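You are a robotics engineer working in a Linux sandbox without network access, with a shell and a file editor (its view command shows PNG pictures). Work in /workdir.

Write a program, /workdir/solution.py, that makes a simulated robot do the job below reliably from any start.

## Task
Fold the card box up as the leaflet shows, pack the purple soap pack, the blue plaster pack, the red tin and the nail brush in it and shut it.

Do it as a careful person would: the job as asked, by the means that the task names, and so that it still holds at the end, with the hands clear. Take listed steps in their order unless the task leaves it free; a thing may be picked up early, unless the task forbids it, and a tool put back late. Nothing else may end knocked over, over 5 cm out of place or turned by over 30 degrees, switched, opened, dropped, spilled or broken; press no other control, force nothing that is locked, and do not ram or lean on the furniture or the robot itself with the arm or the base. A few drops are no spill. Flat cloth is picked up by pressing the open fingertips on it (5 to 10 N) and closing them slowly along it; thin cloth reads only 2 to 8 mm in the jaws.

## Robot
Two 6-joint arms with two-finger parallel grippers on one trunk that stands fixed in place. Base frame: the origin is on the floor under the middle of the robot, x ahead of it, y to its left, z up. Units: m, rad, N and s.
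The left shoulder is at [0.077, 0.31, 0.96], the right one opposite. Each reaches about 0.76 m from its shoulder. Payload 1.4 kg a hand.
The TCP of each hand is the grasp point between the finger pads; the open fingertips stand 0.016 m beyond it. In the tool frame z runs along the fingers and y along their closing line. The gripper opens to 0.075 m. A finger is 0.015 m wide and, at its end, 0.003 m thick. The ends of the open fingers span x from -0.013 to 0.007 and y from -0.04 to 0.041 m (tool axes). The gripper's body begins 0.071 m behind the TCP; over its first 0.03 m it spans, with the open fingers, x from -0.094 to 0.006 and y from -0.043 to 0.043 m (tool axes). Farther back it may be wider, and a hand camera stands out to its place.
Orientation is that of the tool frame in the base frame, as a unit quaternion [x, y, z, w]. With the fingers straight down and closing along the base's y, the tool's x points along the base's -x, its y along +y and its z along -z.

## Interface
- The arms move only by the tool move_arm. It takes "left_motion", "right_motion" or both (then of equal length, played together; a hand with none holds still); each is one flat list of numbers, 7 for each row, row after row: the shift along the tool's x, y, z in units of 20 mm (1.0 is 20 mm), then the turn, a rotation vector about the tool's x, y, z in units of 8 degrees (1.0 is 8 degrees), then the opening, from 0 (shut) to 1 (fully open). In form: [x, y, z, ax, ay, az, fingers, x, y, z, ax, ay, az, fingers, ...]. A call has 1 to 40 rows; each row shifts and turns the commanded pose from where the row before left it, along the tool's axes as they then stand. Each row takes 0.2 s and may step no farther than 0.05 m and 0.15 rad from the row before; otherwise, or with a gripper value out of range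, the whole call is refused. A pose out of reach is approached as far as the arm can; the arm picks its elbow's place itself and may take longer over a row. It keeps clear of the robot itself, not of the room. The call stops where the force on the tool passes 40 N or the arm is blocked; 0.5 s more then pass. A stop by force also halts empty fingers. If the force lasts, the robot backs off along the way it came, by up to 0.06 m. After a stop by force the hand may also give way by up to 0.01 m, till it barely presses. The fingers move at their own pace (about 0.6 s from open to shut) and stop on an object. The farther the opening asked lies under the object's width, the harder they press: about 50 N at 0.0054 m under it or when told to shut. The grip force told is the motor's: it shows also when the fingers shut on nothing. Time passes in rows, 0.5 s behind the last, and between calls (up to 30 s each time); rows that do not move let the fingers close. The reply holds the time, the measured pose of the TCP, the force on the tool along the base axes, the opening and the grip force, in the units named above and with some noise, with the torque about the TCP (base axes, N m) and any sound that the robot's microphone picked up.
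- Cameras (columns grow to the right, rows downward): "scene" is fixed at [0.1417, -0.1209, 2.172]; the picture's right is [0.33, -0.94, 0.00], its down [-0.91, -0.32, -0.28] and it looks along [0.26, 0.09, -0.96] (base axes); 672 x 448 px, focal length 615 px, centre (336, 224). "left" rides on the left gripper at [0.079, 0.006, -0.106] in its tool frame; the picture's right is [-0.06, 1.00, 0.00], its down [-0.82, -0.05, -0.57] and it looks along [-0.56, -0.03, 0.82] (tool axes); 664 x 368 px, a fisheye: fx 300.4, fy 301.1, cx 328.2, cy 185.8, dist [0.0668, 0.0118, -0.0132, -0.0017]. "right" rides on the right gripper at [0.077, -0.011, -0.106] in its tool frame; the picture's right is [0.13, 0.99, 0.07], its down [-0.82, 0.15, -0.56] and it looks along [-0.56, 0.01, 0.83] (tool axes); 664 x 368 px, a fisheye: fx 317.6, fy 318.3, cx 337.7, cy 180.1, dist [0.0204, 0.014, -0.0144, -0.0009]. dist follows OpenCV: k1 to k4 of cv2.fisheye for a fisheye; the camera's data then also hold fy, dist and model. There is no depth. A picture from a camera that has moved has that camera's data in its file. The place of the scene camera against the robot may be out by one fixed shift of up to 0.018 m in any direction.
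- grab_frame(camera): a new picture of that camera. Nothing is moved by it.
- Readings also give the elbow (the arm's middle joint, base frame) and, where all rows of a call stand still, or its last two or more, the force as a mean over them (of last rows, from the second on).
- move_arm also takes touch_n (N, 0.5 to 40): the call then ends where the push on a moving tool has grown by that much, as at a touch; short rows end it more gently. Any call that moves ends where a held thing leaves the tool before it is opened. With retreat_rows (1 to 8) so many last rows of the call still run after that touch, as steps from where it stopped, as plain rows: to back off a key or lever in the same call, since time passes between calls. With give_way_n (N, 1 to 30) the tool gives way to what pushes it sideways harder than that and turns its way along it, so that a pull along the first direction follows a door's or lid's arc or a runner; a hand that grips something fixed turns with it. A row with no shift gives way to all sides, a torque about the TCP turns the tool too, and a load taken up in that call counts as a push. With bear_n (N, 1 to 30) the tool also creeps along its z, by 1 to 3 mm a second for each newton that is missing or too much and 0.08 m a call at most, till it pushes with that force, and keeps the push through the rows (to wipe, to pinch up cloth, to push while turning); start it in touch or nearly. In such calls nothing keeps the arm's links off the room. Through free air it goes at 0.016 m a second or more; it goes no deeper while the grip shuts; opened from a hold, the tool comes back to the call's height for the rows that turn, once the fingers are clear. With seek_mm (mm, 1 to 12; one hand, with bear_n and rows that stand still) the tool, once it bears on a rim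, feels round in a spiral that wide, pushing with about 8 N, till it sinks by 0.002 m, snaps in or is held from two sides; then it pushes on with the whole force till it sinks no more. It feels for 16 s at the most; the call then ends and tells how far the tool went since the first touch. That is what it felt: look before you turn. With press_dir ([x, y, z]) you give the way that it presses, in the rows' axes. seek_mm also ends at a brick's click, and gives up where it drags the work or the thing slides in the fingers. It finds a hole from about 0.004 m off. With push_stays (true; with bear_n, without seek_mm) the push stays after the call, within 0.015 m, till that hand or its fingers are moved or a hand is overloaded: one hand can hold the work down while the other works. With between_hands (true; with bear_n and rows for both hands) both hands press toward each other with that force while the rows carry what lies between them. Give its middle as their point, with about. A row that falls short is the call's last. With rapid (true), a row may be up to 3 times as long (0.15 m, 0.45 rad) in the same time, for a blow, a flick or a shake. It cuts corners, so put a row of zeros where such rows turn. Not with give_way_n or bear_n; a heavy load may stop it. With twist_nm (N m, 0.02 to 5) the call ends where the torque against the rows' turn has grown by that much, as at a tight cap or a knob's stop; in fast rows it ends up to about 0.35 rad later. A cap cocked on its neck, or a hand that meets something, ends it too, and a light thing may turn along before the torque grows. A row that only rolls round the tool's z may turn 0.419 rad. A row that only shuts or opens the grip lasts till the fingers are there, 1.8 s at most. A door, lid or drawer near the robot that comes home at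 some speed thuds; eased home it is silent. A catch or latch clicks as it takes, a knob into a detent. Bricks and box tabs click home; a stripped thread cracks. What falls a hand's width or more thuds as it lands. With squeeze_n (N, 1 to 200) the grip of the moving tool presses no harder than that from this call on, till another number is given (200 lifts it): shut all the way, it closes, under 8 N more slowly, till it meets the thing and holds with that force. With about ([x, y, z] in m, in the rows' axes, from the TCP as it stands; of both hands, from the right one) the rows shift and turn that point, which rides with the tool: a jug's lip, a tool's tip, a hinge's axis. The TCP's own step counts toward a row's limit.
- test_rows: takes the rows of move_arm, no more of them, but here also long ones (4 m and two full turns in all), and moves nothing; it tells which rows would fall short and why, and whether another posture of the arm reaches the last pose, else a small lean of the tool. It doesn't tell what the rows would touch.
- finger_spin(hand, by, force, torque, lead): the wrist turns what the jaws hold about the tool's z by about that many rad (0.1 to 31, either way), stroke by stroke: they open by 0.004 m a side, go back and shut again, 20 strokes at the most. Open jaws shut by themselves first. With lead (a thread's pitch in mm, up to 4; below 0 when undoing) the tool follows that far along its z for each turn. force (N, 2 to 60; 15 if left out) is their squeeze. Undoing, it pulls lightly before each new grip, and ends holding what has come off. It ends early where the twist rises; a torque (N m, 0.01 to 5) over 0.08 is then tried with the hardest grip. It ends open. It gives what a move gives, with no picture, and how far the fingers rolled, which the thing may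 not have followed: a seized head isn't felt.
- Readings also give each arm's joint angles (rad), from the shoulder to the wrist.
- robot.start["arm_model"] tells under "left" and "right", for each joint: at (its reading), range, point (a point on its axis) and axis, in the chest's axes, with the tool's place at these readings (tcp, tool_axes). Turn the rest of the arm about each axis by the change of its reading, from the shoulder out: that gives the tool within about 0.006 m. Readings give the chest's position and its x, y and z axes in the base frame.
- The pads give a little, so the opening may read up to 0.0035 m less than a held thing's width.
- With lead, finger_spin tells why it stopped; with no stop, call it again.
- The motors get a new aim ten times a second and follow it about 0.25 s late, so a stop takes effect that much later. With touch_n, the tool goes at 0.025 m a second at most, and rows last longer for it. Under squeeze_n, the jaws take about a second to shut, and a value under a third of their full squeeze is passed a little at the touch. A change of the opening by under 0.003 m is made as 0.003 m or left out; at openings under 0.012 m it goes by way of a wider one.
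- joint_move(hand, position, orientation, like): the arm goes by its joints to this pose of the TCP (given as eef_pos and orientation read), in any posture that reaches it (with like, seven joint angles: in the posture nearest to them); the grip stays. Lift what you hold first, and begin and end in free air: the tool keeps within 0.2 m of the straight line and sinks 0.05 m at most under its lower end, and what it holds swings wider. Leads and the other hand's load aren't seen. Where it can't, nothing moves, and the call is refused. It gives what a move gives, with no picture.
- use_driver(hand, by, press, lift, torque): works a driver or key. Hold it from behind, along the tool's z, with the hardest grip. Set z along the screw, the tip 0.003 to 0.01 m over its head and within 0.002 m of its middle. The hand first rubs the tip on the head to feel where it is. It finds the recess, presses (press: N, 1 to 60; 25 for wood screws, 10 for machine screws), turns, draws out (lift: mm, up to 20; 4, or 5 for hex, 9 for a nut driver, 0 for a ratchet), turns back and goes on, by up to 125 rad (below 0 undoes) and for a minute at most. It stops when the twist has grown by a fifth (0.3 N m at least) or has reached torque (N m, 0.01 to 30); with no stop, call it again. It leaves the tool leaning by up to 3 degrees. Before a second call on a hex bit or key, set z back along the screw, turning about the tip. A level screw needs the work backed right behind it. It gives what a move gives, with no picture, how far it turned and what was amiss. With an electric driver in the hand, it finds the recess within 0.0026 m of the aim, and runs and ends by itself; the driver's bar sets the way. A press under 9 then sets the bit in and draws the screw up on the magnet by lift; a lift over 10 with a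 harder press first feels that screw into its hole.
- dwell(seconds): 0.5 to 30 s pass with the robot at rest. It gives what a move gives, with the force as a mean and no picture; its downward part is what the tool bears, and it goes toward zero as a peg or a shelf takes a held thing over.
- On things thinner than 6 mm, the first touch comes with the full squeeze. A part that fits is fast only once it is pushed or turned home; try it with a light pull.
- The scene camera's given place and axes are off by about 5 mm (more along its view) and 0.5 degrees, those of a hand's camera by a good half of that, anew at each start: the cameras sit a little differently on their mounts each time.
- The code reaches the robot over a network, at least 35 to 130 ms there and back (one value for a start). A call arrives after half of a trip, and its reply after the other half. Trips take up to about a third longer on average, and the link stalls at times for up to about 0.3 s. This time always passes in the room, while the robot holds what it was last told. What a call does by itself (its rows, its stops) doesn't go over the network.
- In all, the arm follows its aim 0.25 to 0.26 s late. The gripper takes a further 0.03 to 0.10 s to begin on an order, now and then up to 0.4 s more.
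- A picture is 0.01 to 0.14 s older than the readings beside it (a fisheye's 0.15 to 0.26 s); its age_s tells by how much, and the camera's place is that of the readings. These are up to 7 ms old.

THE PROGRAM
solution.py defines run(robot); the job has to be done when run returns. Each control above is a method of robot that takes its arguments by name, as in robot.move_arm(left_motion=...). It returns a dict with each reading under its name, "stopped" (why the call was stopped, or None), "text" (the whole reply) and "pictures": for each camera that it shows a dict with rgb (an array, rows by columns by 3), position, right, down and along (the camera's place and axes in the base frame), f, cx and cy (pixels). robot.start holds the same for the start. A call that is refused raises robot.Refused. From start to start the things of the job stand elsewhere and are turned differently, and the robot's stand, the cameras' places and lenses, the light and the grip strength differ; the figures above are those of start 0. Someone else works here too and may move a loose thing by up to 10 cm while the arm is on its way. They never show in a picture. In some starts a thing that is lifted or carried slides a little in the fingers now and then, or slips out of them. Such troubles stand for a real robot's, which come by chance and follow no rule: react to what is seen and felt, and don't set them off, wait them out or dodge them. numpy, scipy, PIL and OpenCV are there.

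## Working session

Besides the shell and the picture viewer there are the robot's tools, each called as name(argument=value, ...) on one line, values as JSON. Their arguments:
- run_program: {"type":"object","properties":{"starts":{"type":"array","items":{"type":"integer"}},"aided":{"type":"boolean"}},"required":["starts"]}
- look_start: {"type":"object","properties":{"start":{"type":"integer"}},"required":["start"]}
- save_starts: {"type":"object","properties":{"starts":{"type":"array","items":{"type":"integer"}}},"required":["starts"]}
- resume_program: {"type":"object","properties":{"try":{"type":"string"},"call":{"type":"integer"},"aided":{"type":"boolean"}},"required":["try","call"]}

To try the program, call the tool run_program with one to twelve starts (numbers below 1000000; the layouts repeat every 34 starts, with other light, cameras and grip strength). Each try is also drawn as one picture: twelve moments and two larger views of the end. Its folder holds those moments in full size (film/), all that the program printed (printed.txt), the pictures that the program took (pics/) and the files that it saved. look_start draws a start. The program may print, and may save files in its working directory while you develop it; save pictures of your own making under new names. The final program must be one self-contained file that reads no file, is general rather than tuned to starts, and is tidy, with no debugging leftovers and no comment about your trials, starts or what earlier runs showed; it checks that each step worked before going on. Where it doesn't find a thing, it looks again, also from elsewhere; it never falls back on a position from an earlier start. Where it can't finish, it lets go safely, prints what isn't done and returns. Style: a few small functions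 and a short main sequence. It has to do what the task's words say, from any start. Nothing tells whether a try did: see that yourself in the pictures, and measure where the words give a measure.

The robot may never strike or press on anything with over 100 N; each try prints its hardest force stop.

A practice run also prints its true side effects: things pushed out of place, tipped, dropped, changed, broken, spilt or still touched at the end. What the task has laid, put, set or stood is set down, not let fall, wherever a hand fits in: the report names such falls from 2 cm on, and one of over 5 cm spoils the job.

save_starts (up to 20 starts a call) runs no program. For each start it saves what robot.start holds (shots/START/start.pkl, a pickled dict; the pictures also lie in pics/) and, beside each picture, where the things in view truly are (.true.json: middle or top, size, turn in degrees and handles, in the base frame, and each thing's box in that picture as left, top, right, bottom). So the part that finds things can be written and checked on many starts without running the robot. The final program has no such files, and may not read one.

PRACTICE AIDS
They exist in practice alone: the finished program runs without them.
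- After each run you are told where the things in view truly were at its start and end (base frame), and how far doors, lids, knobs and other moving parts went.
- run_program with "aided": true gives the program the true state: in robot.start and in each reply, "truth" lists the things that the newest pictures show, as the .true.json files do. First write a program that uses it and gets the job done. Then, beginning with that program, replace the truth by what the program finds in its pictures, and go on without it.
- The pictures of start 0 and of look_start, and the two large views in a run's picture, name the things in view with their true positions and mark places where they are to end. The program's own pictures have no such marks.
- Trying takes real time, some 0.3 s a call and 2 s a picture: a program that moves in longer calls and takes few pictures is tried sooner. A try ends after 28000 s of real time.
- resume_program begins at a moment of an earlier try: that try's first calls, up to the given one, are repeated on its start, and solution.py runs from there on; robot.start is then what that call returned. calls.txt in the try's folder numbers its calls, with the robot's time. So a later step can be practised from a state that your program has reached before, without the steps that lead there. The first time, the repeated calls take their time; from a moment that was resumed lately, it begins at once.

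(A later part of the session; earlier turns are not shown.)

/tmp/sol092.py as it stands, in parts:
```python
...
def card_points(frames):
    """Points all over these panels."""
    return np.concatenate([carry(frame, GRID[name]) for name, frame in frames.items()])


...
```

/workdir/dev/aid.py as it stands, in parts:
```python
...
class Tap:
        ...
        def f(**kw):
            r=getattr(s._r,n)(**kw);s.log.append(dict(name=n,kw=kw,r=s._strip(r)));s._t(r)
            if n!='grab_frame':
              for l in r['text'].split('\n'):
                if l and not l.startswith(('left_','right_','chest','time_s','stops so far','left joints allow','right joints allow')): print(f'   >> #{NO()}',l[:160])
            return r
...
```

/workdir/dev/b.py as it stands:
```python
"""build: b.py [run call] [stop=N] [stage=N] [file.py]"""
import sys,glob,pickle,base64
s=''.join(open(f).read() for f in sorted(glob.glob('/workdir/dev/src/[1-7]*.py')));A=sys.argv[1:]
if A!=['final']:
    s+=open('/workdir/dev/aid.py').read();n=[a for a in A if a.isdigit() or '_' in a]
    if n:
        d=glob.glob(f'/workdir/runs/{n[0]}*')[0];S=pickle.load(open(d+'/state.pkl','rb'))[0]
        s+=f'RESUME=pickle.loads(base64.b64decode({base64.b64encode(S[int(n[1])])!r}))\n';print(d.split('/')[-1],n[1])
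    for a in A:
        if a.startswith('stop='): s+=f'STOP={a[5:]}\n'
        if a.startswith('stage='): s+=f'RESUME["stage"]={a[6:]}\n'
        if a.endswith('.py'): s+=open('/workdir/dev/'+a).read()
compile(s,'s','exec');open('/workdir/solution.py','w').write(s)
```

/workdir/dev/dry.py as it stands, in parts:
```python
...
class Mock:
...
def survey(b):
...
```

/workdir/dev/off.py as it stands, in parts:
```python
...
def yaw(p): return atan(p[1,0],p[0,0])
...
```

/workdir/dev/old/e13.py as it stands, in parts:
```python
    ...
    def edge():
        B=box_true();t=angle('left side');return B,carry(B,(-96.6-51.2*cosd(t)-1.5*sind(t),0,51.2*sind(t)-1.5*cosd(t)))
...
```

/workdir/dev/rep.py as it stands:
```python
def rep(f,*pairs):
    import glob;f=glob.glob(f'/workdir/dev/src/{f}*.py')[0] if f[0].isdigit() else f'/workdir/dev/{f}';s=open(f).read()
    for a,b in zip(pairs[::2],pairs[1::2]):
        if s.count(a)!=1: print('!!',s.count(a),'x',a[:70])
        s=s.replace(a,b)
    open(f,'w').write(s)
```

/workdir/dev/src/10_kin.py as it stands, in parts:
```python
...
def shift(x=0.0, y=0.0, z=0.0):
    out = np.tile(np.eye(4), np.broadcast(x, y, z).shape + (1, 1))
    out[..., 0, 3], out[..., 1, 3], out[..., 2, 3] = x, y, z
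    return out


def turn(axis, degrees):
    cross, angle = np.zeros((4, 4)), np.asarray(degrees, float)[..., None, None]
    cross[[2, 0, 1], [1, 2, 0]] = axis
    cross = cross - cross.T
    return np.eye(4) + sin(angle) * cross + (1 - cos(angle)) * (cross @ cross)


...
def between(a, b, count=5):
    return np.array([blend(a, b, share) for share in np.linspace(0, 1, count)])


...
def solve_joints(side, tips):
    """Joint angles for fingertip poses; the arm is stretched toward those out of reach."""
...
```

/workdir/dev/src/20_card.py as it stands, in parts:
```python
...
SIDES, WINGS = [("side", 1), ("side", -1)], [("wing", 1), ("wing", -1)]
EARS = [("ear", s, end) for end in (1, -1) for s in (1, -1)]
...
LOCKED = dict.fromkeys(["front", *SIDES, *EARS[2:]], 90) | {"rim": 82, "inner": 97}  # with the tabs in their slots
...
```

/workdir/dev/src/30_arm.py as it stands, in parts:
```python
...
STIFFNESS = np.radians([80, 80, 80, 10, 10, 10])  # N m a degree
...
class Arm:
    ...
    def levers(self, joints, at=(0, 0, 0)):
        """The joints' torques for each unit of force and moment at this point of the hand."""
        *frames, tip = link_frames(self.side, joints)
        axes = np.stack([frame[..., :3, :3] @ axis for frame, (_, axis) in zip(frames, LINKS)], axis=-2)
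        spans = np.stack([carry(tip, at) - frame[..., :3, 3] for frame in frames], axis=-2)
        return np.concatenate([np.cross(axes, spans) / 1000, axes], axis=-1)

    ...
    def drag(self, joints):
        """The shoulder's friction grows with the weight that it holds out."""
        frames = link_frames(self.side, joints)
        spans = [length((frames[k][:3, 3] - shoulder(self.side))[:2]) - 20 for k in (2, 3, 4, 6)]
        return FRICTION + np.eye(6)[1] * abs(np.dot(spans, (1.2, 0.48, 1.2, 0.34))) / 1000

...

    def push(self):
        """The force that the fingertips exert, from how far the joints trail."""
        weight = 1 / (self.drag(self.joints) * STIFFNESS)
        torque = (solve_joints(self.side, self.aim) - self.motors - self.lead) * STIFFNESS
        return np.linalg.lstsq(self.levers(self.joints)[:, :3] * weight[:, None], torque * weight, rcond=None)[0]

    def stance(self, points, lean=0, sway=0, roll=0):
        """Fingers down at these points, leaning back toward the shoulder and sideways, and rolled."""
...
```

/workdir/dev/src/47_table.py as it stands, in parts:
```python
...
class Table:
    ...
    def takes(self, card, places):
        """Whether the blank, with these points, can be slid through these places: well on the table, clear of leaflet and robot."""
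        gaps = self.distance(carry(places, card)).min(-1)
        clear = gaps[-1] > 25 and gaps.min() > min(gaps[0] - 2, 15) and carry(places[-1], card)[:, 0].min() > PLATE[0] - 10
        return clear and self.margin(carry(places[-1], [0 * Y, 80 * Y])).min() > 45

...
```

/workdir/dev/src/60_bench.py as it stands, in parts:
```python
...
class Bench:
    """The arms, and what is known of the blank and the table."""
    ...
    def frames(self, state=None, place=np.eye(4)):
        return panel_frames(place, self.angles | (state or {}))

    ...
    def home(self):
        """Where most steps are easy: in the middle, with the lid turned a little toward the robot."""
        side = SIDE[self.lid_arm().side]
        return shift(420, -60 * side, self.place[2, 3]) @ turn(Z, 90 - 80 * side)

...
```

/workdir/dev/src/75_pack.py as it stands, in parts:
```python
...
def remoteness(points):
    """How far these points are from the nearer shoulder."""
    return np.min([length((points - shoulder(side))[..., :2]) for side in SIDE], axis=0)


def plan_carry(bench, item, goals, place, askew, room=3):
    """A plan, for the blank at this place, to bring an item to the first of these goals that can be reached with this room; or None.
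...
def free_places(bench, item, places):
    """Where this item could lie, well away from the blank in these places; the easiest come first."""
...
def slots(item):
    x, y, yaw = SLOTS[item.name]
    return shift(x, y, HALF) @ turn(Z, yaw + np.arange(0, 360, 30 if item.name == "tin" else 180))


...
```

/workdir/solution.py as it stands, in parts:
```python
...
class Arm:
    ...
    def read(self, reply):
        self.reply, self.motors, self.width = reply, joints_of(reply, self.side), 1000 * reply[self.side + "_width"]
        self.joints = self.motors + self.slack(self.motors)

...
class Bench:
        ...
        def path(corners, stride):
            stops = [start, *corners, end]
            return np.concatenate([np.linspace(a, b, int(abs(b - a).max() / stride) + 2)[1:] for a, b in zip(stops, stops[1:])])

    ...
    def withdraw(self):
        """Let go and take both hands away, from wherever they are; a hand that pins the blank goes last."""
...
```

View /workdir/v/m.png

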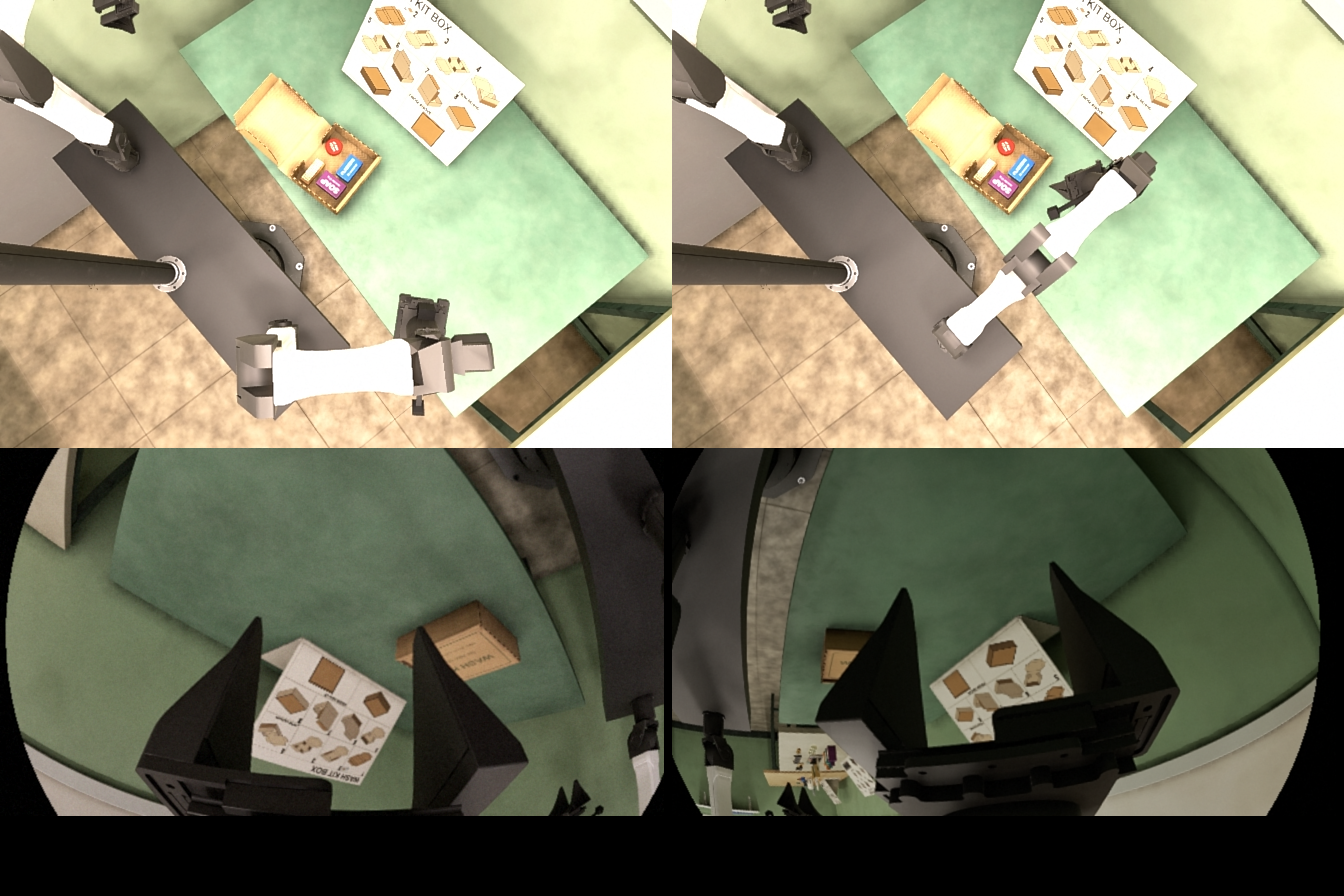

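```bash
cd /workdir/dev && cat > /tmp/ed.py <<'E'
import sys; sys.path.insert(0,'/workdir/dev')
from rep import rep
rep('79','    except (Trouble, robot.Refused) as trouble:\n        bench.withdraw()','    except Exception as trouble:\n        bench.withdraw()')
rep('10','import re\nfrom collections','''"""Fold the card box as its leaflet shows, pack four things in it and shut it.

The flat blank serves to calibrate both arms. Each fold is then planned on a model of the card, made, and checked in the pictures.
"""

import re
from collections''')
E
./py /tmp/ed.py; ./py b.py final; cat > /tmp/t2.py <<'E'
import runpy,glob,json,pickle,numpy as np,cv2,os,ast,re
G=runpy.run_path('/workdir/solution.py')
src=open('/workdir/solution.py').read();tree=ast.parse(src)
names=[n.name for n in ast.walk(tree) if isinstance(n,(ast.FunctionDef,ast.ClassDef))]+[t.id for n in tree.body if isinstance(n,ast.Assign) for t in ast.walk(n.targets[0]) if isinstance(t,ast.Name)]+[a.asname or a.name for n in tree.body if isinstance(n,(ast.Import,ast.ImportFrom)) for a in n.names]
print('unused',[n for n in names if len(re.findall(r'\b'+n+r'\b',src))<2])
def pic(f):
    d=json.load(open(f[:-4]+'.json'));d=d.get('camera',d) if isinstance(d.get('camera'),dict) else d
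    d={k:np.array(v) if isinstance(v,list) else v for k,v in d.items()};d['rgb']=cv2.imread(f)[...,::-1].copy();return d
class R:
    class Refused(Exception): pass
    def __init__(s,dark): s.start=pickle.load(open('/workdir/shots/8/start.pkl','rb'))|{'stopped':None,'text':''};s.dark=dark
    def grab_frame(s,camera):
        p=pic('/workdir/runs/114_start450/pics/'+{'scene':'007_scene','left':'008_left','right':'009_right'}[camera]+'.png');p['rgb']*=not s.dark;return {'pictures':{camera:p}}
    def __getattr__(s,n): return lambda **k:s.start
b=G['Bench'](R(False));G['find_flat'](b);print(b.place[:3,3],G['atan'](b.place[1,0],b.place[0,0]),b.table.leaflet[:3,3],b.table.edge[:3,3],b.table.ends)
G['run'](R(True))
E
./py /tmp/t2.py; rm -rf old/src12; cp -r src old/src12
```

```text
unused ['run', 'push']
[492.01902492 -58.64362492 757.24078421] 155.19810811250332 [ 756.         -225.          755.74078421] [332.5          0.         755.74078421] (510, 760)
The box is not folded, packed or shut: the blank isn't in sight
```

```bash
cd /workdir/dev && grep -n "push" aid.py dry.py | cut -c1-160; cat > /tmp/ed.py <<'E'
import sys; sys.path.insert(0,'/workdir/dev')
from rep import rep
old='''    def push(self):
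        """The force that the fingertips exert, from how far the joints trail."""
        weight = 1 / (self.drag(self.joints) * STIFFNESS)
        torque = (solve_joints(self.side, self.aim) - self.motors - self.lead) * STIFFNESS
        return np.linalg.lstsq(self.levers(self.joints)[:, :3] * weight[:, None], torque * weight, rcond=None)[0]

'''
rep('30',old,'')
import textwrap
s=open('/workdir/dev/aid.py').read()
open('/workdir/dev/aid.py','w').write('\n'+textwrap.dedent(old).replace('def push','def _push')+'Arm.push = _push\n'+s)
E
./py /tmp/ed.py; ./py b.py final; ./py /tmp/t2.py;  rm -rf old/src12; cp -r src old/src12
```

```text
aid.py:61:                T=B@a.pose;o+=f" |{a.side[0]} {I(T[:3,3])} e{I((T-B@a.target)[:3,3])} F{I(B[:3,:3]@a.push())} w{a.width:.1f}"
unused ['run']
[492.01902492 -58.64362492 757.24078421] 155.19810811250332 [ 756.         -225.          755.74078421] [332.5          0.         755.74078421] (510, 760)
The box is not folded, packed or shut: the blank isn't in sight
```

run_program(starts=[484,453,454,455,456,457])

```text
start 484: the program ran to its end; ended at 2146 s after 853 calls; force stops 0; side effects: none; picture: runs/115_start484/film.png
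truly, at the start (base frame, m): card box middle [0.483, -0.062, 0.748], turned 156.0 degrees; purple soap pack middle [0.389, -0.491, 0.758], turned -155.0 degrees; card box inside top [0.482, -0.064, 0.75], turned 156.0 degrees; blue plaster pack middle [0.631, 0.183, 0.757], turned 22.0 degrees; red tin middle [0.676, 0.282, 0.757], turned 160.0 degrees; nail brush middle [0.544, -0.57, 0.759], turned -111.0 degrees; card box right lid wing middle [0.294, -0.211, 0.748], turned to 0.0 degrees (shut 90.0, open 0.0); card box lid middle [0.398, -0.253, 0.748], turned to -0.0 degrees (shut 90.0, open 0.0); card box lid flap middle [0.358, -0.342, 0.748], turned to 0.0 degrees (shut 90.0, open 0.0); card box right back ear middle [0.328, -0.11, 0.748], turned to 0.0 degrees (shut 90.0, open 0.0); card box back wall middle [0.439, -0.16, 0.748], turned to -0.0 degrees (shut 90.0, open 0.0); card box left lid wing middle [0.498, -0.302, 0.748], turned to 0.0 degrees (shut 90.0, open 0.0); card box right side middle [0.371, -0.013, 0.748], turned to -0.0 degrees (shut 90.0, open 0.0); card box left back ear middle [0.551, -0.209, 0.748], turned to 0.0 degrees (shut 90.0, open 0.0); card box left side middle [0.594, -0.112, 0.748], turned to -0.0 degrees (shut 90.0, open 0.0); card box right front ear middle [0.415, 0.086, 0.748], turned to -0.0 degrees (shut 90.0, open 0.0)
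truly, at the end (base frame, m): card box middle [0.414, 0.031, 0.748], turned 179.0 degrees; purple soap pack middle [0.389, -0.491, 0.758], turned -155.0 degrees; card box inside top [0.414, 0.03, 0.75], turned 179.0 degrees; blue plaster pack middle [0.611, 0.434, 0.757], turned 1.0 degrees; red tin middle [0.509, 0.423, 0.757], turned 163.0 degrees; nail brush middle [0.458, -0.574, 0.759], turned -119.0 degrees; card box lid flap middle [0.409, -0.226, 0.874], turned to 58.4 degrees (shut 90.0, open 0.0); card box right lid wing middle [0.323, -0.151, 0.832], turned to 103.5 degrees (shut 90.0, open 0.0); card box lid middle [0.41, -0.16, 0.814], turned to -0.6 degrees (shut 90.0, open 0.0); card box left lid wing middle [0.498, -0.155, 0.832], turned to 103.6 degrees (shut 90.0, open 0.0); card box wall top middle [0.415, 0.11, 0.8], turned to 81.9 degrees (shut 90.0, open 0.0); card box front wall middle [0.415, 0.113, 0.774], turned to 89.5 degrees (shut 90.0, open 0.0); card box inner wall middle [0.415, 0.106, 0.775], turned to 97.2 degrees (shut 90.0, open 0.0)
truly, parts that move: card box right lid wing turns from 90 (shut) to 0 (open) degrees: 0 at the start, 0 to 172 on the way, 103.5 at the end; card box lid turns from 90 (shut) to 0 (open) degrees: -0 at the start, -2.2 to 10.5 on the way, -0.6 at the end; card box lid flap turns from 90 (shut) to 0 (open) degrees: 0 at the start, -0.8 to 69.7 on the way, 58.4 at the end; card box right back ear turns from 90 (shut) to 0 (open) degrees: 0 at the start, -13.9 to 149.2 on the way, 88.3 at the end; card box back wall turns from 90 (shut) to 0 (open) degrees: -0 at the start, -1.8 to 78.6 on the way, 31.1 at the end; card box left lid wing turns from 90 (shut) to 0 (open) degrees: 0 at the start, 0 to 172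 on the way, 103.6 at the end; card box right side turns from 90 (shut) to 0 (open) degrees: -0 at the start, -0 to 141.3 on the way, 91.3 at the end; card box left back ear turns from 90 (shut) to 0 (open) degrees: 0 at the start, -5.8 to 153.6 on the way, 90.5 at the end
fold ('side', -1): the tin is not in the hand
pack the soap pack: no place on the table suits
pack the soap pack: no place on the table suits
pack the soap pack: no place on the table suits
pack the soap pack: no place on the table suits
pack the soap pack: no place on the table suits
pack the soap pack: no place on the table suits
pack the soap pack: no place on the table suits
pack the soap pack: no place on the table suits
pack the soap pack: no place on the table suits
pack the soap pack: no place on the table suits
The box is not packed or shut: could not pack the soap pack

start 453: the program ran to its end; ended at 1975 s after 868 calls; force stops 0; side effects: none; picture: runs/115_start453/film.png
truly, at the start (base frame, m): card box middle [0.37, 0.104, 0.732], turned 23.0 degrees; purple soap pack middle [0.334, 0.459, 0.742], turned -32.0 degrees; card box inside top [0.37, 0.105, 0.733], turned 23.0 degrees; blue plaster pack middle [0.562, 0.432, 0.741], turned 147.0 degrees; red tin middle [0.352, -0.256, 0.74], turned -56.0 degrees; nail brush middle [0.506, -0.257, 0.742], turned -120.0 degrees; card box back wall middle [0.328, 0.202, 0.732], turned to -0.0 degrees (shut 90.0, open 0.0); card box right back ear middle [0.44, 0.25, 0.732], turned to 0.0 degrees (shut 90.0, open 0.0); card box lid middle [0.288, 0.296, 0.732], turned to -0.0 degrees (shut 90.0, open 0.0); card box left front ear middle [0.301, -0.043, 0.732], turned to -0.0 degrees (shut 90.0, open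 0.0); card box right lid wing middle [0.389, 0.343, 0.732], turned to 0.0 degrees (shut 90.0, open 0.0); card box right side middle [0.483, 0.152, 0.732], turned to 0.0 degrees (shut 90.0, open 0.0); card box left side middle [0.258, 0.055, 0.732], turned to 0.0 degrees (shut 90.0, open 0.0); card box left back ear middle [0.216, 0.153, 0.732], turned to 0.0 degrees (shut 90.0, open 0.0); card box left lid wing middle [0.184, 0.255, 0.732], turned to 0.0 degrees (shut 90.0, open 0.0); card box front wall middle [0.413, 0.005, 0.732], turned to -0.0 degrees (shut 90.0, open 0.0)
truly, at the end (base frame, m): card box wall top middle [0.419, -0.174, 0.784], turned to 80.8 degrees (shut 90.0, open 0.0); card box front wall middle [0.419, -0.177, 0.758], turned to 89.5 degrees (shut 90.0, open 0.0); card box inner wall middle [0.419, -0.17, 0.759], turned to 98.3 degrees (shut 90.0, open 0.0); card box left side middle [0.321, -0.097, 0.758], turned to 91.2 degrees (shut 90.0, open 0.0)
truly, parts that move: card box back wall turns from 90 (shut) to 0 (open) degrees: -0 at the start, -1.6 to 90.5 on the way, 87.7 at the end; card box right back ear turns from 90 (shut) to 0 (open) degrees: 0 at the start, -6.6 to 153.4 on the way, 90.2 at the end; card box lid turns from 90 (shut) to 0 (open) degrees: -0 at the start, -1.5 to 94.7 on the way, 94.7 at the end; card box left front ear turns from 90 (shut) to 0 (open) degrees: -0 at the start, -12.1 to 140.3 on the way, 89.6 at the end; card box right lid wing turns from 90 (shut) to 0 (open) degrees: 0 at the start, 0 to 172 on the way, 103.4 at the end; card box right side turns from 90 (shut) to 0 (open) degrees: 0 at the start, 0 to 138.9 on the way, 88.7 at the end; card box left side turns from 90 (shut) to 0 (open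) degrees: 0 at the start, 0 to 141.9 on the way, 91.2 at the end; card box left back ear turns from 90 (shut) to 0 (open) degrees: 0 at the start, -12.3 to 150.9 on the way, 90.2 at the end

start 454: the program ran to its end; ended at 1964 s after 862 calls; force stops 0; side effects: none; picture: runs/115_start454/film.png
truly, at the start (base frame, m): card box middle [0.482, -0.022, 0.751], turned -22.0 degrees; purple soap pack middle [0.351, 0.288, 0.76], turned 83.0 degrees; card box inside top [0.483, -0.02, 0.752], turned -22.0 degrees; blue plaster pack middle [0.608, 0.457, 0.76], turned -112.0 degrees; red tin middle [0.572, -0.389, 0.759], turned -2.0 degrees; nail brush middle [0.669, -0.258, 0.76], turned 11.0 degrees; card box left back ear middle [0.409, 0.123, 0.751], turned to 0.0 degrees (shut 90.0, open 0.0); card box left lid wing middle [0.458, 0.217, 0.751], turned to 0.0 degrees (shut 90.0, open 0.0); card box left side middle [0.369, 0.024, 0.751], turned to 0.0 degrees (shut 90.0, open 0.0); card box back wall middle [0.523, 0.077, 0.751], turned to -0.0 degrees (shut 90.0, open 0.0); card box lid middle [0.561, 0.172, 0.751], turned to 0.0 degrees (shut 90.0, open 0.0); card box left front ear middle [0.329, -0.076, 0.751], turned to -0.0 degrees (shut 90.0, open 0.0); card box lid flap middle [0.597, 0.262, 0.751], turned to 0.0 degrees (shut 90.0, open 0.0); card box front wall middle [0.442, -0.122, 0.751], turned to -0.0 degrees (shut 90.0, open 0.0); card box right lid wing middle [0.665, 0.133, 0.751], turned to 0.0 degrees (shut 90.0, open 0.0); card box right back ear middle [0.635, 0.031, 0.751], turned to 0.0 degrees (shut 90.0, open 0.0)
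truly, at the end (base frame, m): card box middle [0.412, -0.078, 0.751], turned -3.0 degrees; card box inside top [0.412, -0.077, 0.752], turned -3.0 degrees; card box wall top middle [0.408, -0.157, 0.803], turned to 80.5 degrees (shut 90.0, open 0.0); card box front wall middle [0.408, -0.16, 0.777], turned to 89.5 degrees (shut 90.0, open 0.0); card box inner wall middle [0.408, -0.153, 0.778], turned to 98.6 degrees (shut 90.0, open 0.0)
truly, parts that move: card box left back ear turns from 90 (shut) to 0 (open) degrees: 0 at the start, -22.2 to 151.7 on the way, 90.1 at the end; card box left lid wing turns from 90 (shut) to 0 (open) degrees: 0 at the start, 0 to 172 on the way, 103.2 at the end; card box left side turns from 90 (shut) to 0 (open) degrees: 0 at the start, 0 to 144.1 on the way, 90.9 at the end; card box back wall turns from 90 (shut) to 0 (open) degrees: -0 at the start, -1.8 to 90.5 on the way, 87.7 at the end; card box lid turns from 90 (shut) to 0 (open) degrees: 0 at the start, -1 to 94.7 on the way, 94.7 at the end; card box left front ear turns from 90 (shut) to 0 (open) degrees: -0 at the start, -22.2 to 147.1 on the way, 89.6 at the end; card box lid flap turns from 90 (shut) to 0 (open) degrees: 0 at the start, 0 to 106.9 on the way, 85.1 at the end; card box front wall turns from 90 (shut) to 0 (open) degrees: -0 at the start, -0 to 89.9 on the way, 89.5 at the end

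start 455: the program ran to its end; ended at 1995 s after 858 calls; force stops 0; side effects: none; picture: runs/115_start455/film.png
truly, at the start (base frame, m): card box middle [0.382, -0.113, 0.734], turned -4.0 degrees; purple soap pack middle [0.36, -0.499, 0.743], turned -75.0 degrees; card box inside top [0.382, -0.112, 0.735], turned -4.0 degrees; blue plaster pack middle [0.543, 0.311, 0.743], turned -66.0 degrees; red tin middle [0.579, 0.179, 0.743], turned -102.0 degrees; nail brush middle [0.559, -0.494, 0.744], turned -13.0 degrees; card box inner wall middle [0.371, -0.278, 0.734], turned to -0.0 degrees (shut 90.0, open 0.0); card box wall top middle [0.373, -0.249, 0.734], turned to -0.0 degrees (shut 90.0, open 0.0); card box front wall middle [0.375, -0.22, 0.734], turned to -0.0 degrees (shut 90.0, open 0.0); card box left front ear middle [0.253, -0.212, 0.734], turned to -0.0 degrees (shut 90.0, open 0.0); card box right front ear middle [0.496, -0.229, 0.734], turned to -0.0 degrees (shut 90.0, open 0.0); card box left side middle [0.26, -0.105, 0.734], turned to -0.0 degrees (shut 90.0, open 0.0); card box right side middle [0.504, -0.122, 0.734], turned to 0.0 degrees (shut 90.0, open 0.0); card box lid flap middle [0.404, 0.193, 0.734], turned to 0.0 degrees (shut 90.0, open 0.0); card box back wall middle [0.39, -0.006, 0.734], turned to -0.0 degrees (shut 90.0, open 0.0); card box left back ear middle [0.268, 0.002, 0.734], turned to 0.0 degrees (shut 90.0, open 0.0)
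truly, at the end (base frame, m): card box middle [0.405, -0.089, 0.734], turned -7.0 degrees; card box inside top [0.405, -0.087, 0.735], turned -7.0 degrees; card box wall top middle [0.395, -0.167, 0.786], turned to 80.5 degrees (shut 90.0, open 0.0); card box front wall middle [0.395, -0.17, 0.76], turned to 89.5 degrees (shut 90.0, open 0.0); card box inner wall middle [0.395, -0.163, 0.761], turned to 98.6 degrees (shut 90.0, open 0.0); card box lid flap middle [0.396, -0.159, 0.757], turned to 85.0 degrees (shut 90.0, open 0.0)
truly, parts that move: card box inner wall turns from 90 (shut) to 0 (open) degrees: -0 at the start, -0 to 108.6 on the way, 98.6 at the end; card box wall top turns from 90 (shut) to 0 (open) degrees: -0 at the start, -0.1 to 100.1 on the way, 80.5 at the end; card box front wall turns from 90 (shut) to 0 (open) degrees: -0 at the start, -0 to 89.9 on the way, 89.5 at the end; card box left front ear turns from 90 (shut) to 0 (open) degrees: -0 at the start, -27.9 to 141.2 on the way, 89.6 at the end; card box right front ear turns from 90 (shut) to 0 (open) degrees: -0 at the start, -3.8 to 138.8 on the way, 89.6 at the end; card box left side turns from 90 (shut) to 0 (open) degrees: -0 at the start, -0 to 146.6 on the way, 91.3 at the end; card box right side turns from 90 (shut) to 0 (open) degrees: 0 at the start, 0 to 137.2 on the way, 88.7 at the end; card box lid flap turns from 90 (shut) to 0 (open) degrees: 0 at the start, 0 to 104.3 on the way, 85 at the end
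pack the plaster pack: the plaster pack is not in the hand

start 456: the program ran to its end; ended at 1831 s after 771 calls; force stops 0; side effects: none; picture: runs/115_start456/film.png
truly, at the start (base frame, m): card box middle [0.348, -0.016, 0.737], turned -3.0 degrees; purple soap pack middle [0.505, 0.333, 0.748], turned -51.0 degrees; card box inside top [0.349, -0.015, 0.739], turned -3.0 degrees; blue plaster pack middle [0.387, -0.366, 0.746], turned -117.0 degrees; red tin middle [0.283, 0.428, 0.745], turned -69.0 degrees; nail brush middle [0.584, -0.419, 0.748], turned 43.0 degrees; card box back wall middle [0.354, 0.091, 0.737], turned to -0.0 degrees (shut 90.0, open 0.0); card box lid middle [0.359, 0.193, 0.737], turned to 0.0 degrees (shut 90.0, open 0.0); card box left back ear middle [0.232, 0.096, 0.737], turned to 0.0 degrees (shut 90.0, open 0.0); card box left lid wing middle [0.247, 0.202, 0.737], turned to 0.0 degrees (shut 90.0, open 0.0); card box front wall middle [0.343, -0.123, 0.737], turned to -0.0 degrees (shut 90.0, open 0.0); card box wall top middle [0.342, -0.152, 0.737], turned to -0.0 degrees (shut 90.0, open 0.0); card box inner wall middle [0.34, -0.181, 0.737], turned to -0.0 degrees (shut 90.0, open 0.0); card box left front ear middle [0.221, -0.118, 0.737], turned to -0.0 degrees (shut 90.0, open 0.0); card box left side middle [0.226, -0.01, 0.737], turned to 0.0 degrees (shut 90.0, open 0.0); card box right back ear middle [0.476, 0.084, 0.737], turned to 0.0 degrees (shut 90.0, open 0.0)
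truly, at the end (base frame, m): card box wall top middle [0.433, -0.142, 0.789], turned to 80.6 degrees (shut 90.0, open 0.0); card box front wall middle [0.434, -0.146, 0.763], turned to 89.5 degrees (shut 90.0, open 0.0); card box inner wall middle [0.433, -0.139, 0.764], turned to 98.5 degrees (shut 90.0, open 0.0)
truly, parts that move: card box back wall turns from 90 (shut) to 0 (open) degrees: -0 at the start, -1.7 to 90.5 on the way, 87.7 at the end; card box lid turns from 90 (shut) to 0 (open) degrees: 0 at the start, -1 to 94.7 on the way, 94.7 at the end; card box left back ear turns from 90 (shut) to 0 (open) degrees: 0 at the start, -28 to 148.1 on the way, 90.5 at the end; card box left lid wing turns from 90 (shut) to 0 (open) degrees: 0 at the start, 0 to 150.9 on the way, 90.3 at the end; card box front wall turns from 90 (shut) to 0 (open) degrees: -0 at the start, -0 to 89.9 on the way, 89.5 at the end; card box wall top turns from 90 (shut) to 0 (open) degrees: -0 at the start, -0 to 100.2 on the way, 80.6 at the end; card box inner wall turns from 90 (shut) to 0 (open) degrees: -0 at the start, -0 to 109.1 on the way, 98.5 at the end; card box left front ear turns from 90 (shut) to 0 (open) degrees: -0 at the start, -28 to 149.6 on the way, 89.6 at the end

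start 457: the program ran to its end; ended at 1925 s after 860 calls; force stops 0; side effects: none; picture: runs/115_start457/film.png
truly, at the start (base frame, m): card box middle [0.482, 0.024, 0.75], turned -161.0 degrees; purple soap pack middle [0.363, 0.341, 0.76], turned 131.0 degrees; card box inside top [0.482, 0.022, 0.752], turned -161.0 degrees; blue plaster pack middle [0.527, 0.372, 0.759], turned -44.0 degrees; red tin middle [0.345, -0.339, 0.758], turned -50.0 degrees; nail brush middle [0.691, -0.351, 0.761], turned -134.0 degrees; card box right front ear middle [0.331, 0.085, 0.75], turned to -0.0 degrees (shut 90.0, open 0.0); card box inner wall middle [0.427, 0.179, 0.75], turned to -0.0 degrees (shut 90.0, open 0.0); card box wall top middle [0.437, 0.152, 0.75], turned to -0.0 degrees (shut 90.0, open 0.0); card box front wall middle [0.446, 0.125, 0.75], turned to -0.0 degrees (shut 90.0, open 0.0); card box right side middle [0.366, -0.017, 0.75], turned to 0.0 degrees (shut 90.0, open 0.0); card box right back ear middle [0.402, -0.117, 0.75], turned to 0.0 degrees (shut 90.0, open 0.0); card box left front ear middle [0.561, 0.165, 0.75], turned to -0.0 degrees (shut 90.0, open 0.0); card box right lid wing middle [0.446, -0.214, 0.75], turned to 0.0 degrees (shut 90.0, open 0.0); card box left side middle [0.597, 0.064, 0.75], turned to 0.0 degrees (shut 90.0, open 0.0); card box back wall middle [0.517, -0.078, 0.75], turned to -0.0 degrees (shut 90.0, open 0.0)
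truly, at the end (base frame, m): card box wall top middle [0.443, 0.116, 0.802], turned to 80.5 degrees (shut 90.0, open 0.0); card box front wall middle [0.443, 0.119, 0.776], turned to 89.5 degrees (shut 90.0, open 0.0); card box inner wall middle [0.442, 0.112, 0.777], turned to 98.6 degrees (shut 90.0, open 0.0)
truly, parts that move: card box right front ear turns from 90 (shut) to 0 (open) degrees: -0 at the start, -27.9 to 134.9 on the way, 89.6 at the end; card box inner wall turns from 90 (shut) to 0 (open) degrees: -0 at the start, -0 to 110.4 on the way, 98.6 at the end; card box wall top turns from 90 (shut) to 0 (open) degrees: -0 at the start, -0 to 99.4 on the way, 80.5 at the end; card box front wall turns from 90 (shut) to 0 (open) degrees: -0 at the start, -0 to 90 on the way, 89.5 at the end; card box right side turns from 90 (shut) to 0 (open) degrees: 0 at the start, 0 to 146.6 on the way, 91.2 at the end; card box right back ear turns from 90 (shut) to 0 (open) degrees: 0 at the start, -27.9 to 155.1 on the way, 90.2 at the end; card box left front ear turns from 90 (shut) to 0 (open) degrees: -0 at the start, -6.7 to 134.8 on the way, 89.6 at the end; card box right lid wing turns from 90 (shut) to 0 (open) degrees: 0 at the start, 0 to 172 on the way, 102.9 at the end
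fold ('side', -1): the tin isn't where it was
```

```bash
cd /workdir/dev && ./py fin.py 115; cat dry.py | cut -c1-240
```

```text
"""kinematic dry run of the whole job on layouts; look is a no-op"""
exec(open("/workdir/dev/off.py").read())
import traceback
class Mock:
    class Refused(Exception): pass
    def __init__(s,n):
        s.start=shot(n)[0];s.T={h:tip_of(s.start,h)@inverse(TIP) for h in SIDE};s.r=dict(s.start);s.r['text']='';s.sq=200;s.t=0;s.calls=0;s.w={h:.075 for h in SIDE}
    def move_arm(s,**kw):
        s.r=dict(s.r);s.sq=kw.get('squeeze_n',s.sq);s.calls+=1
        for h in SIDE:
            rows=np.reshape(kw.get(h+'_motion',[]),(-1,7));s.t+=.2*len(rows)+.3
            for row in rows:
                s.T[h]=s.T[h]@nudge(row[:3]*20,row[3:6]*8);s.r[h+'_width']=row[6]*.075 if row[6] else .0025 if s.sq>20 else (.047 if s.w[h]>.074 else .033) if s.sq==8 else .042
                if row[6]: s.w[h]=row[6]*.075
            if kw and not len(rows): continue
            j=solve_joints(h,s.T[h]@TIP);g=SIDE[h];a=B.arms[h=='right']
            if kw and abs(j-a.goal).max()<25: j=a.goal-a.slack(a.goal)
            s.r[h+'_joint angles']=np.radians([-g*j[0],j[1],0,j[2]+90,j[3]+90,g*j[4]+90,g*j[5]]);s.r[h+'_eef_pos']=s.T[h][:3,3]/1e3;s.r[h+'_orientation']=Rotation.from_matrix(s.T[h][:3,:3]).as_quat()
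        return s.r
    def dwell(s,seconds): s.t+=seconds;return s.r
    def joint_move(s,hand,position,orientation,**k): return s.r
OUT=[];VERB=os.environ.get('V')
def say(*a): OUT.append(' '.join(map(str,a)))
def short(n): return n if isinstance(n,str) else n.name[:4] if isinstance(n,Item) else n[0][0]+''.join('+-'[v<0] for v in n[1:])
def survey(b):
    global B;B=b;o=bench_of(N);b.place,b.table,b.items=o.place,o.table,o.items
    for it in b.items:
        if it.place is None: it.place=shift(400,-520,b.place[2,3]-1.5);it.size=np.array(it.size)
        it.last=it.place
    for a in b.arms: a.move(*(step(tip,JAW) for tip in a.tip(np.linspace(a.goal,TUCKED,16))))
    b.park()
    C=pickle.load(open('/workdir/dev/cals.pkl','rb'));K=sorted(C);z=int(os.environ.get("Z",0));c=C.get(N) if not z else C[K[(N+z)%len(K)]]
    if c:
        off=np.mean([(x['base']@shift(*shoulder(a.side)))[:3,3]-shoulder(a.side) for a,x in zip(b.arms,c['arms'])],0)*(1,1,0)*.4
        for a,x in zip(b.arms,c['arms']): vars(a).update(x);a.base=shift(*-off)@a.base
def find_items(b,items):
    for it in items: it.last=it.place=shift(*LASTMOVE*(it.place is None))@it.last
LOOKS=0
def look(b,*a):
    global LOOKS;LOOKS+=1;b.views=[0]
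def check_packed(b,it): it.packed=True
check_shut=lambda b:0
Bench.look=look;trimmed=lambda v,p,a:p;Item.measure=lambda *a:True
def wrapf(name,f):
    g=globals()[name]
    def h(*a,**k): return f(g,*a,**k)
    globals()[name]=h
def _sl(g,b,p): say(f'[{CUR}>{p[0,3]:.0f},{p[1,3]:.0f}/{yaw(p):.0f}]' if VERB else 's');g(b,p)
def _as(g,b,it,p): g(b,it,p);it.last=it.place;say(f'({short(it)} {it.place[0,3]:.0f},{it.place[1,3]:.0f})' if VERB else 'a')
def until(b,done,task,stroke,*args):
    global CUR;CUR=stroke.__name__[:5]+(' '+short(args[0]) if args else '')
    if not done() or stroke is flatten: clear_table(b,[b.place]);stroke(b,*args)
def _se(g,b,h): g(b,h);h.clicks=2
wrapf('seat_tabs',_se);wrapf('slide',_sl);wrapf('set_aside',_as)
_tr=Bench.travel;_mv=Arm.move
def move(a,*p,**k):
    if k.get('pace')==45:
        r=B.room(a,a.solve(np.array([s[0] for s in p]))[0],B.place,avoid=a.other.joints)
        if r.min()<0: say(f'!room {CUR} {r[0]:.0f} {r.min():.0f} {r[-1]:.0f}')
    if sys._getframe(1).f_code.co_name=="rake": globals()["LASTMOVE"]=(p[2][0]-p[1][0])[:3,3];say("draw",LASTMOVE[:2].round())
    _mv(a,*p,**k)
Arm.move=move
_c0=Bench.choose
def c0(b,*a,**k):
    p=_c0(b,*a,**k)
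    if p.score<4: say(f'~{CUR}:{p.score:.0f}')
    return p
Bench.choose=c0
if VERB:
    _ch=Bench.choose
    def ch(b,*a,**k): p=_ch(b,*a,**k);say('\n',CUR,p.arm.side[0],p.option,round(p.score),'' if p.pin is None else p.pin[:3,3]);return p
    Bench.choose=ch
Bench.withdraw=lambda b:say('FAIL',CUR,[f'{f.name}' for f in traceback.extract_tb(sys.exc_info()[2])][-4:],sys.exc_info()[1])
import io,contextlib
if __name__=='__main__':
  for N in map(int,sys.argv[1:]):
    OUT.clear();LOOKS=0;CUR='';t0=time.time();m=Mock(N)
    with contextlib.redirect_stdout(io.StringIO()):
        try: run(m)
        except Exception: say('CRASH',CUR,[(f.name,f.lineno) for f in traceback.extract_tb(sys.exc_info()[2])][-3:],repr(sys.exc_info()[1])[:100])
    print(N,f'{time.time()-t0:.0f}s',*([f'robot {m.t:.0f}s calls {m.calls} looks {LOOKS}'] if VERB else []),*OUT,flush=True)
```

View /workdir/v/m.png

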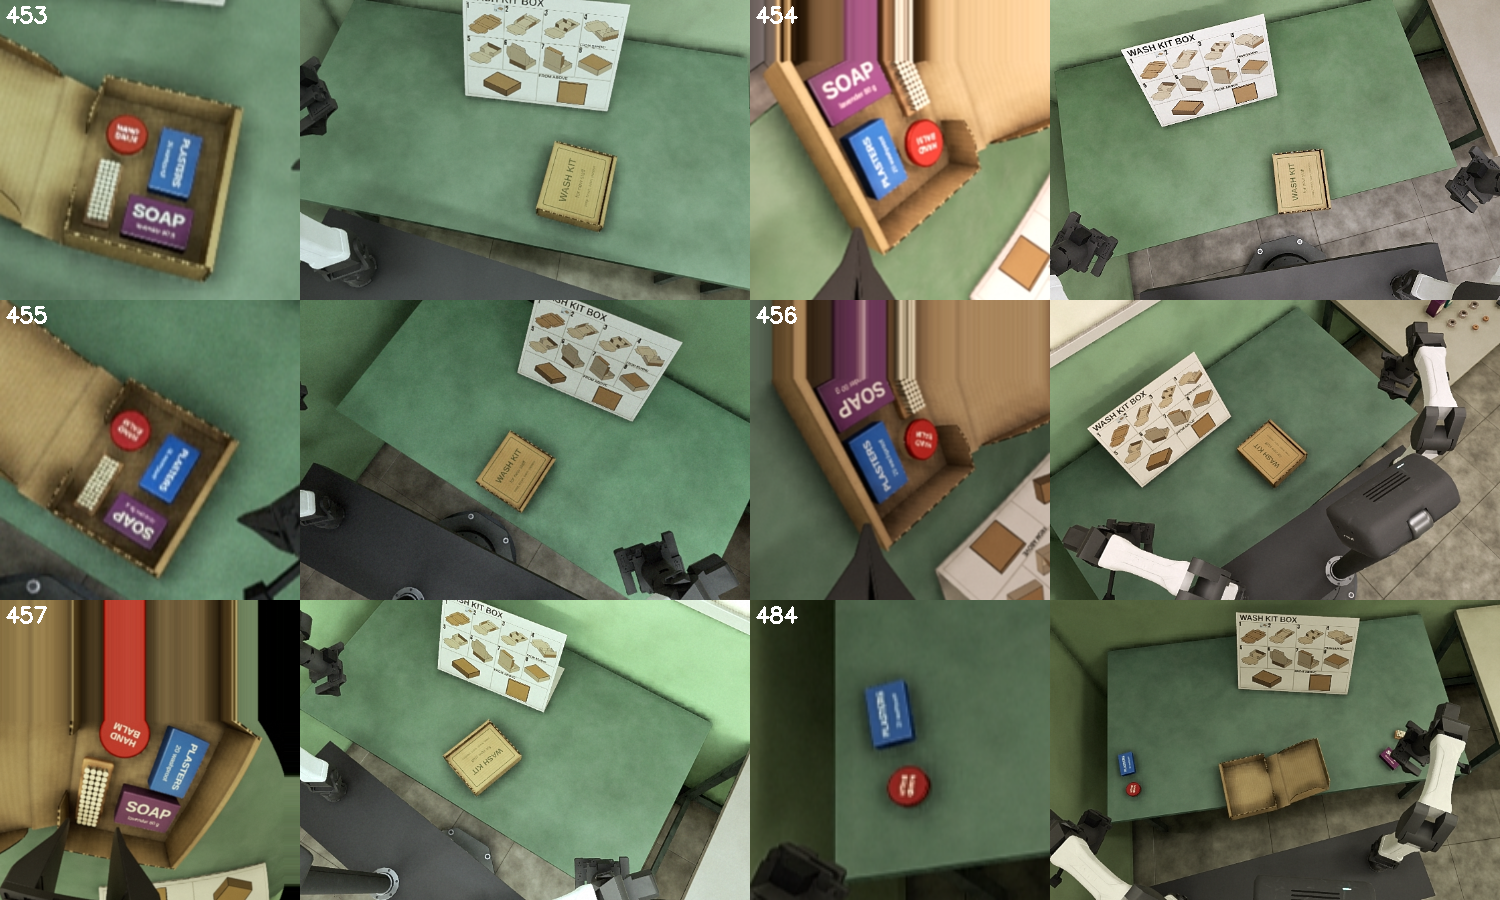

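```bash
cd /workdir/dev && cat > /tmp/p484.py <<'E'
__name__='x';exec(open('/workdir/dev/dry.py').read())
N=8;CUR='';m=Mock(8);b=Bench(m);survey(b)
z=b.place[2,3];off=shift(6,0)
b.place=off@shift(414,31,z)@turn(Z,179)
b.angles|=LOCKED|{'back':31,'flap':58,'tilt':0}|dict.fromkeys(WINGS,103)|dict.fromkeys([*SIDES,*EARS],90);b.arms[0].clicks=2
for it,(x,y,w) in zip(b.items,((389,-491,-155),(611,434,1),(509,423,163),(458,-574,-119))): it.last=it.place=off@shift(x,y,z-1.5)@turn(Z,w)
for it in b.items: print(it.name,round(remoteness(it.place[:3,3])),[bool(plan_carry(b,it,slots(it),b.place,a,r)) for a,r in (((0,),3),((0,),0),(range(-36,37,12),3))],len(free_places(b,it,[b.place]))//12,free_places(b,it,[b.place])[:1,:2,3])
dx, dy, yw = np.array(list(product(range(-100, 101, 20), range(-180, 181, 30), range(-56, 57, 8)))).T
places, card = shift(dx, dy) @ b.home() @ turn(Z, yw), card_points(b.frames())[::3]
P=[p for p in places if b.table.takes(card,between(b.place,p))];print(len(P))
R=np.array([[bool(plan_carry(b,it,slots(it),p,(0,))) for it in b.items] for p in P]);print(R.sum(0),R.all(1).sum())
for k in range(4): print(k,[(round(p[0,3]),round(p[1,3]),round(yaw(p))) for p,r in zip(P,R) if r[k]][:8])
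E
time timeout 570 ./py /tmp/p484.py
```

```text
soap pack 386 [True, True, True] 127 [[ 387.9 -485.1]]
plaster pack 573 [True, True, True] 114 [[537.3 304.8]]
tin 471 [True, True, True] 121 [[488.  429.6]]
nail brush 488 [False, False, True] 118 [[ 460.6 -571.8]]
1046
[ 602 1035 1029    0] 0
0 [(400, -120, 170), (400, -120, 178), (400, -120, -174), (400, -120, -166), (400, -120, -158), (400, -120, -150), (400, -120, -142), (400, -120, -134)]
1 [(400, -120, 170), (400, -120, 178), (400, -120, -174), (400, -120, -166), (400, -120, -158), (400, -120, -150), (400, -120, -142), (400, -120, -134)]
2 [(400, -120, 170), (400, -120, 178), (400, -120, -174), (400, -120, -166), (400, -120, -158), (400, -120, -150), (400, -120, -142), (400, -120, -134)]
3 []
real	1m21.703s
user	1m21.206s
sys	0m0.418s
```

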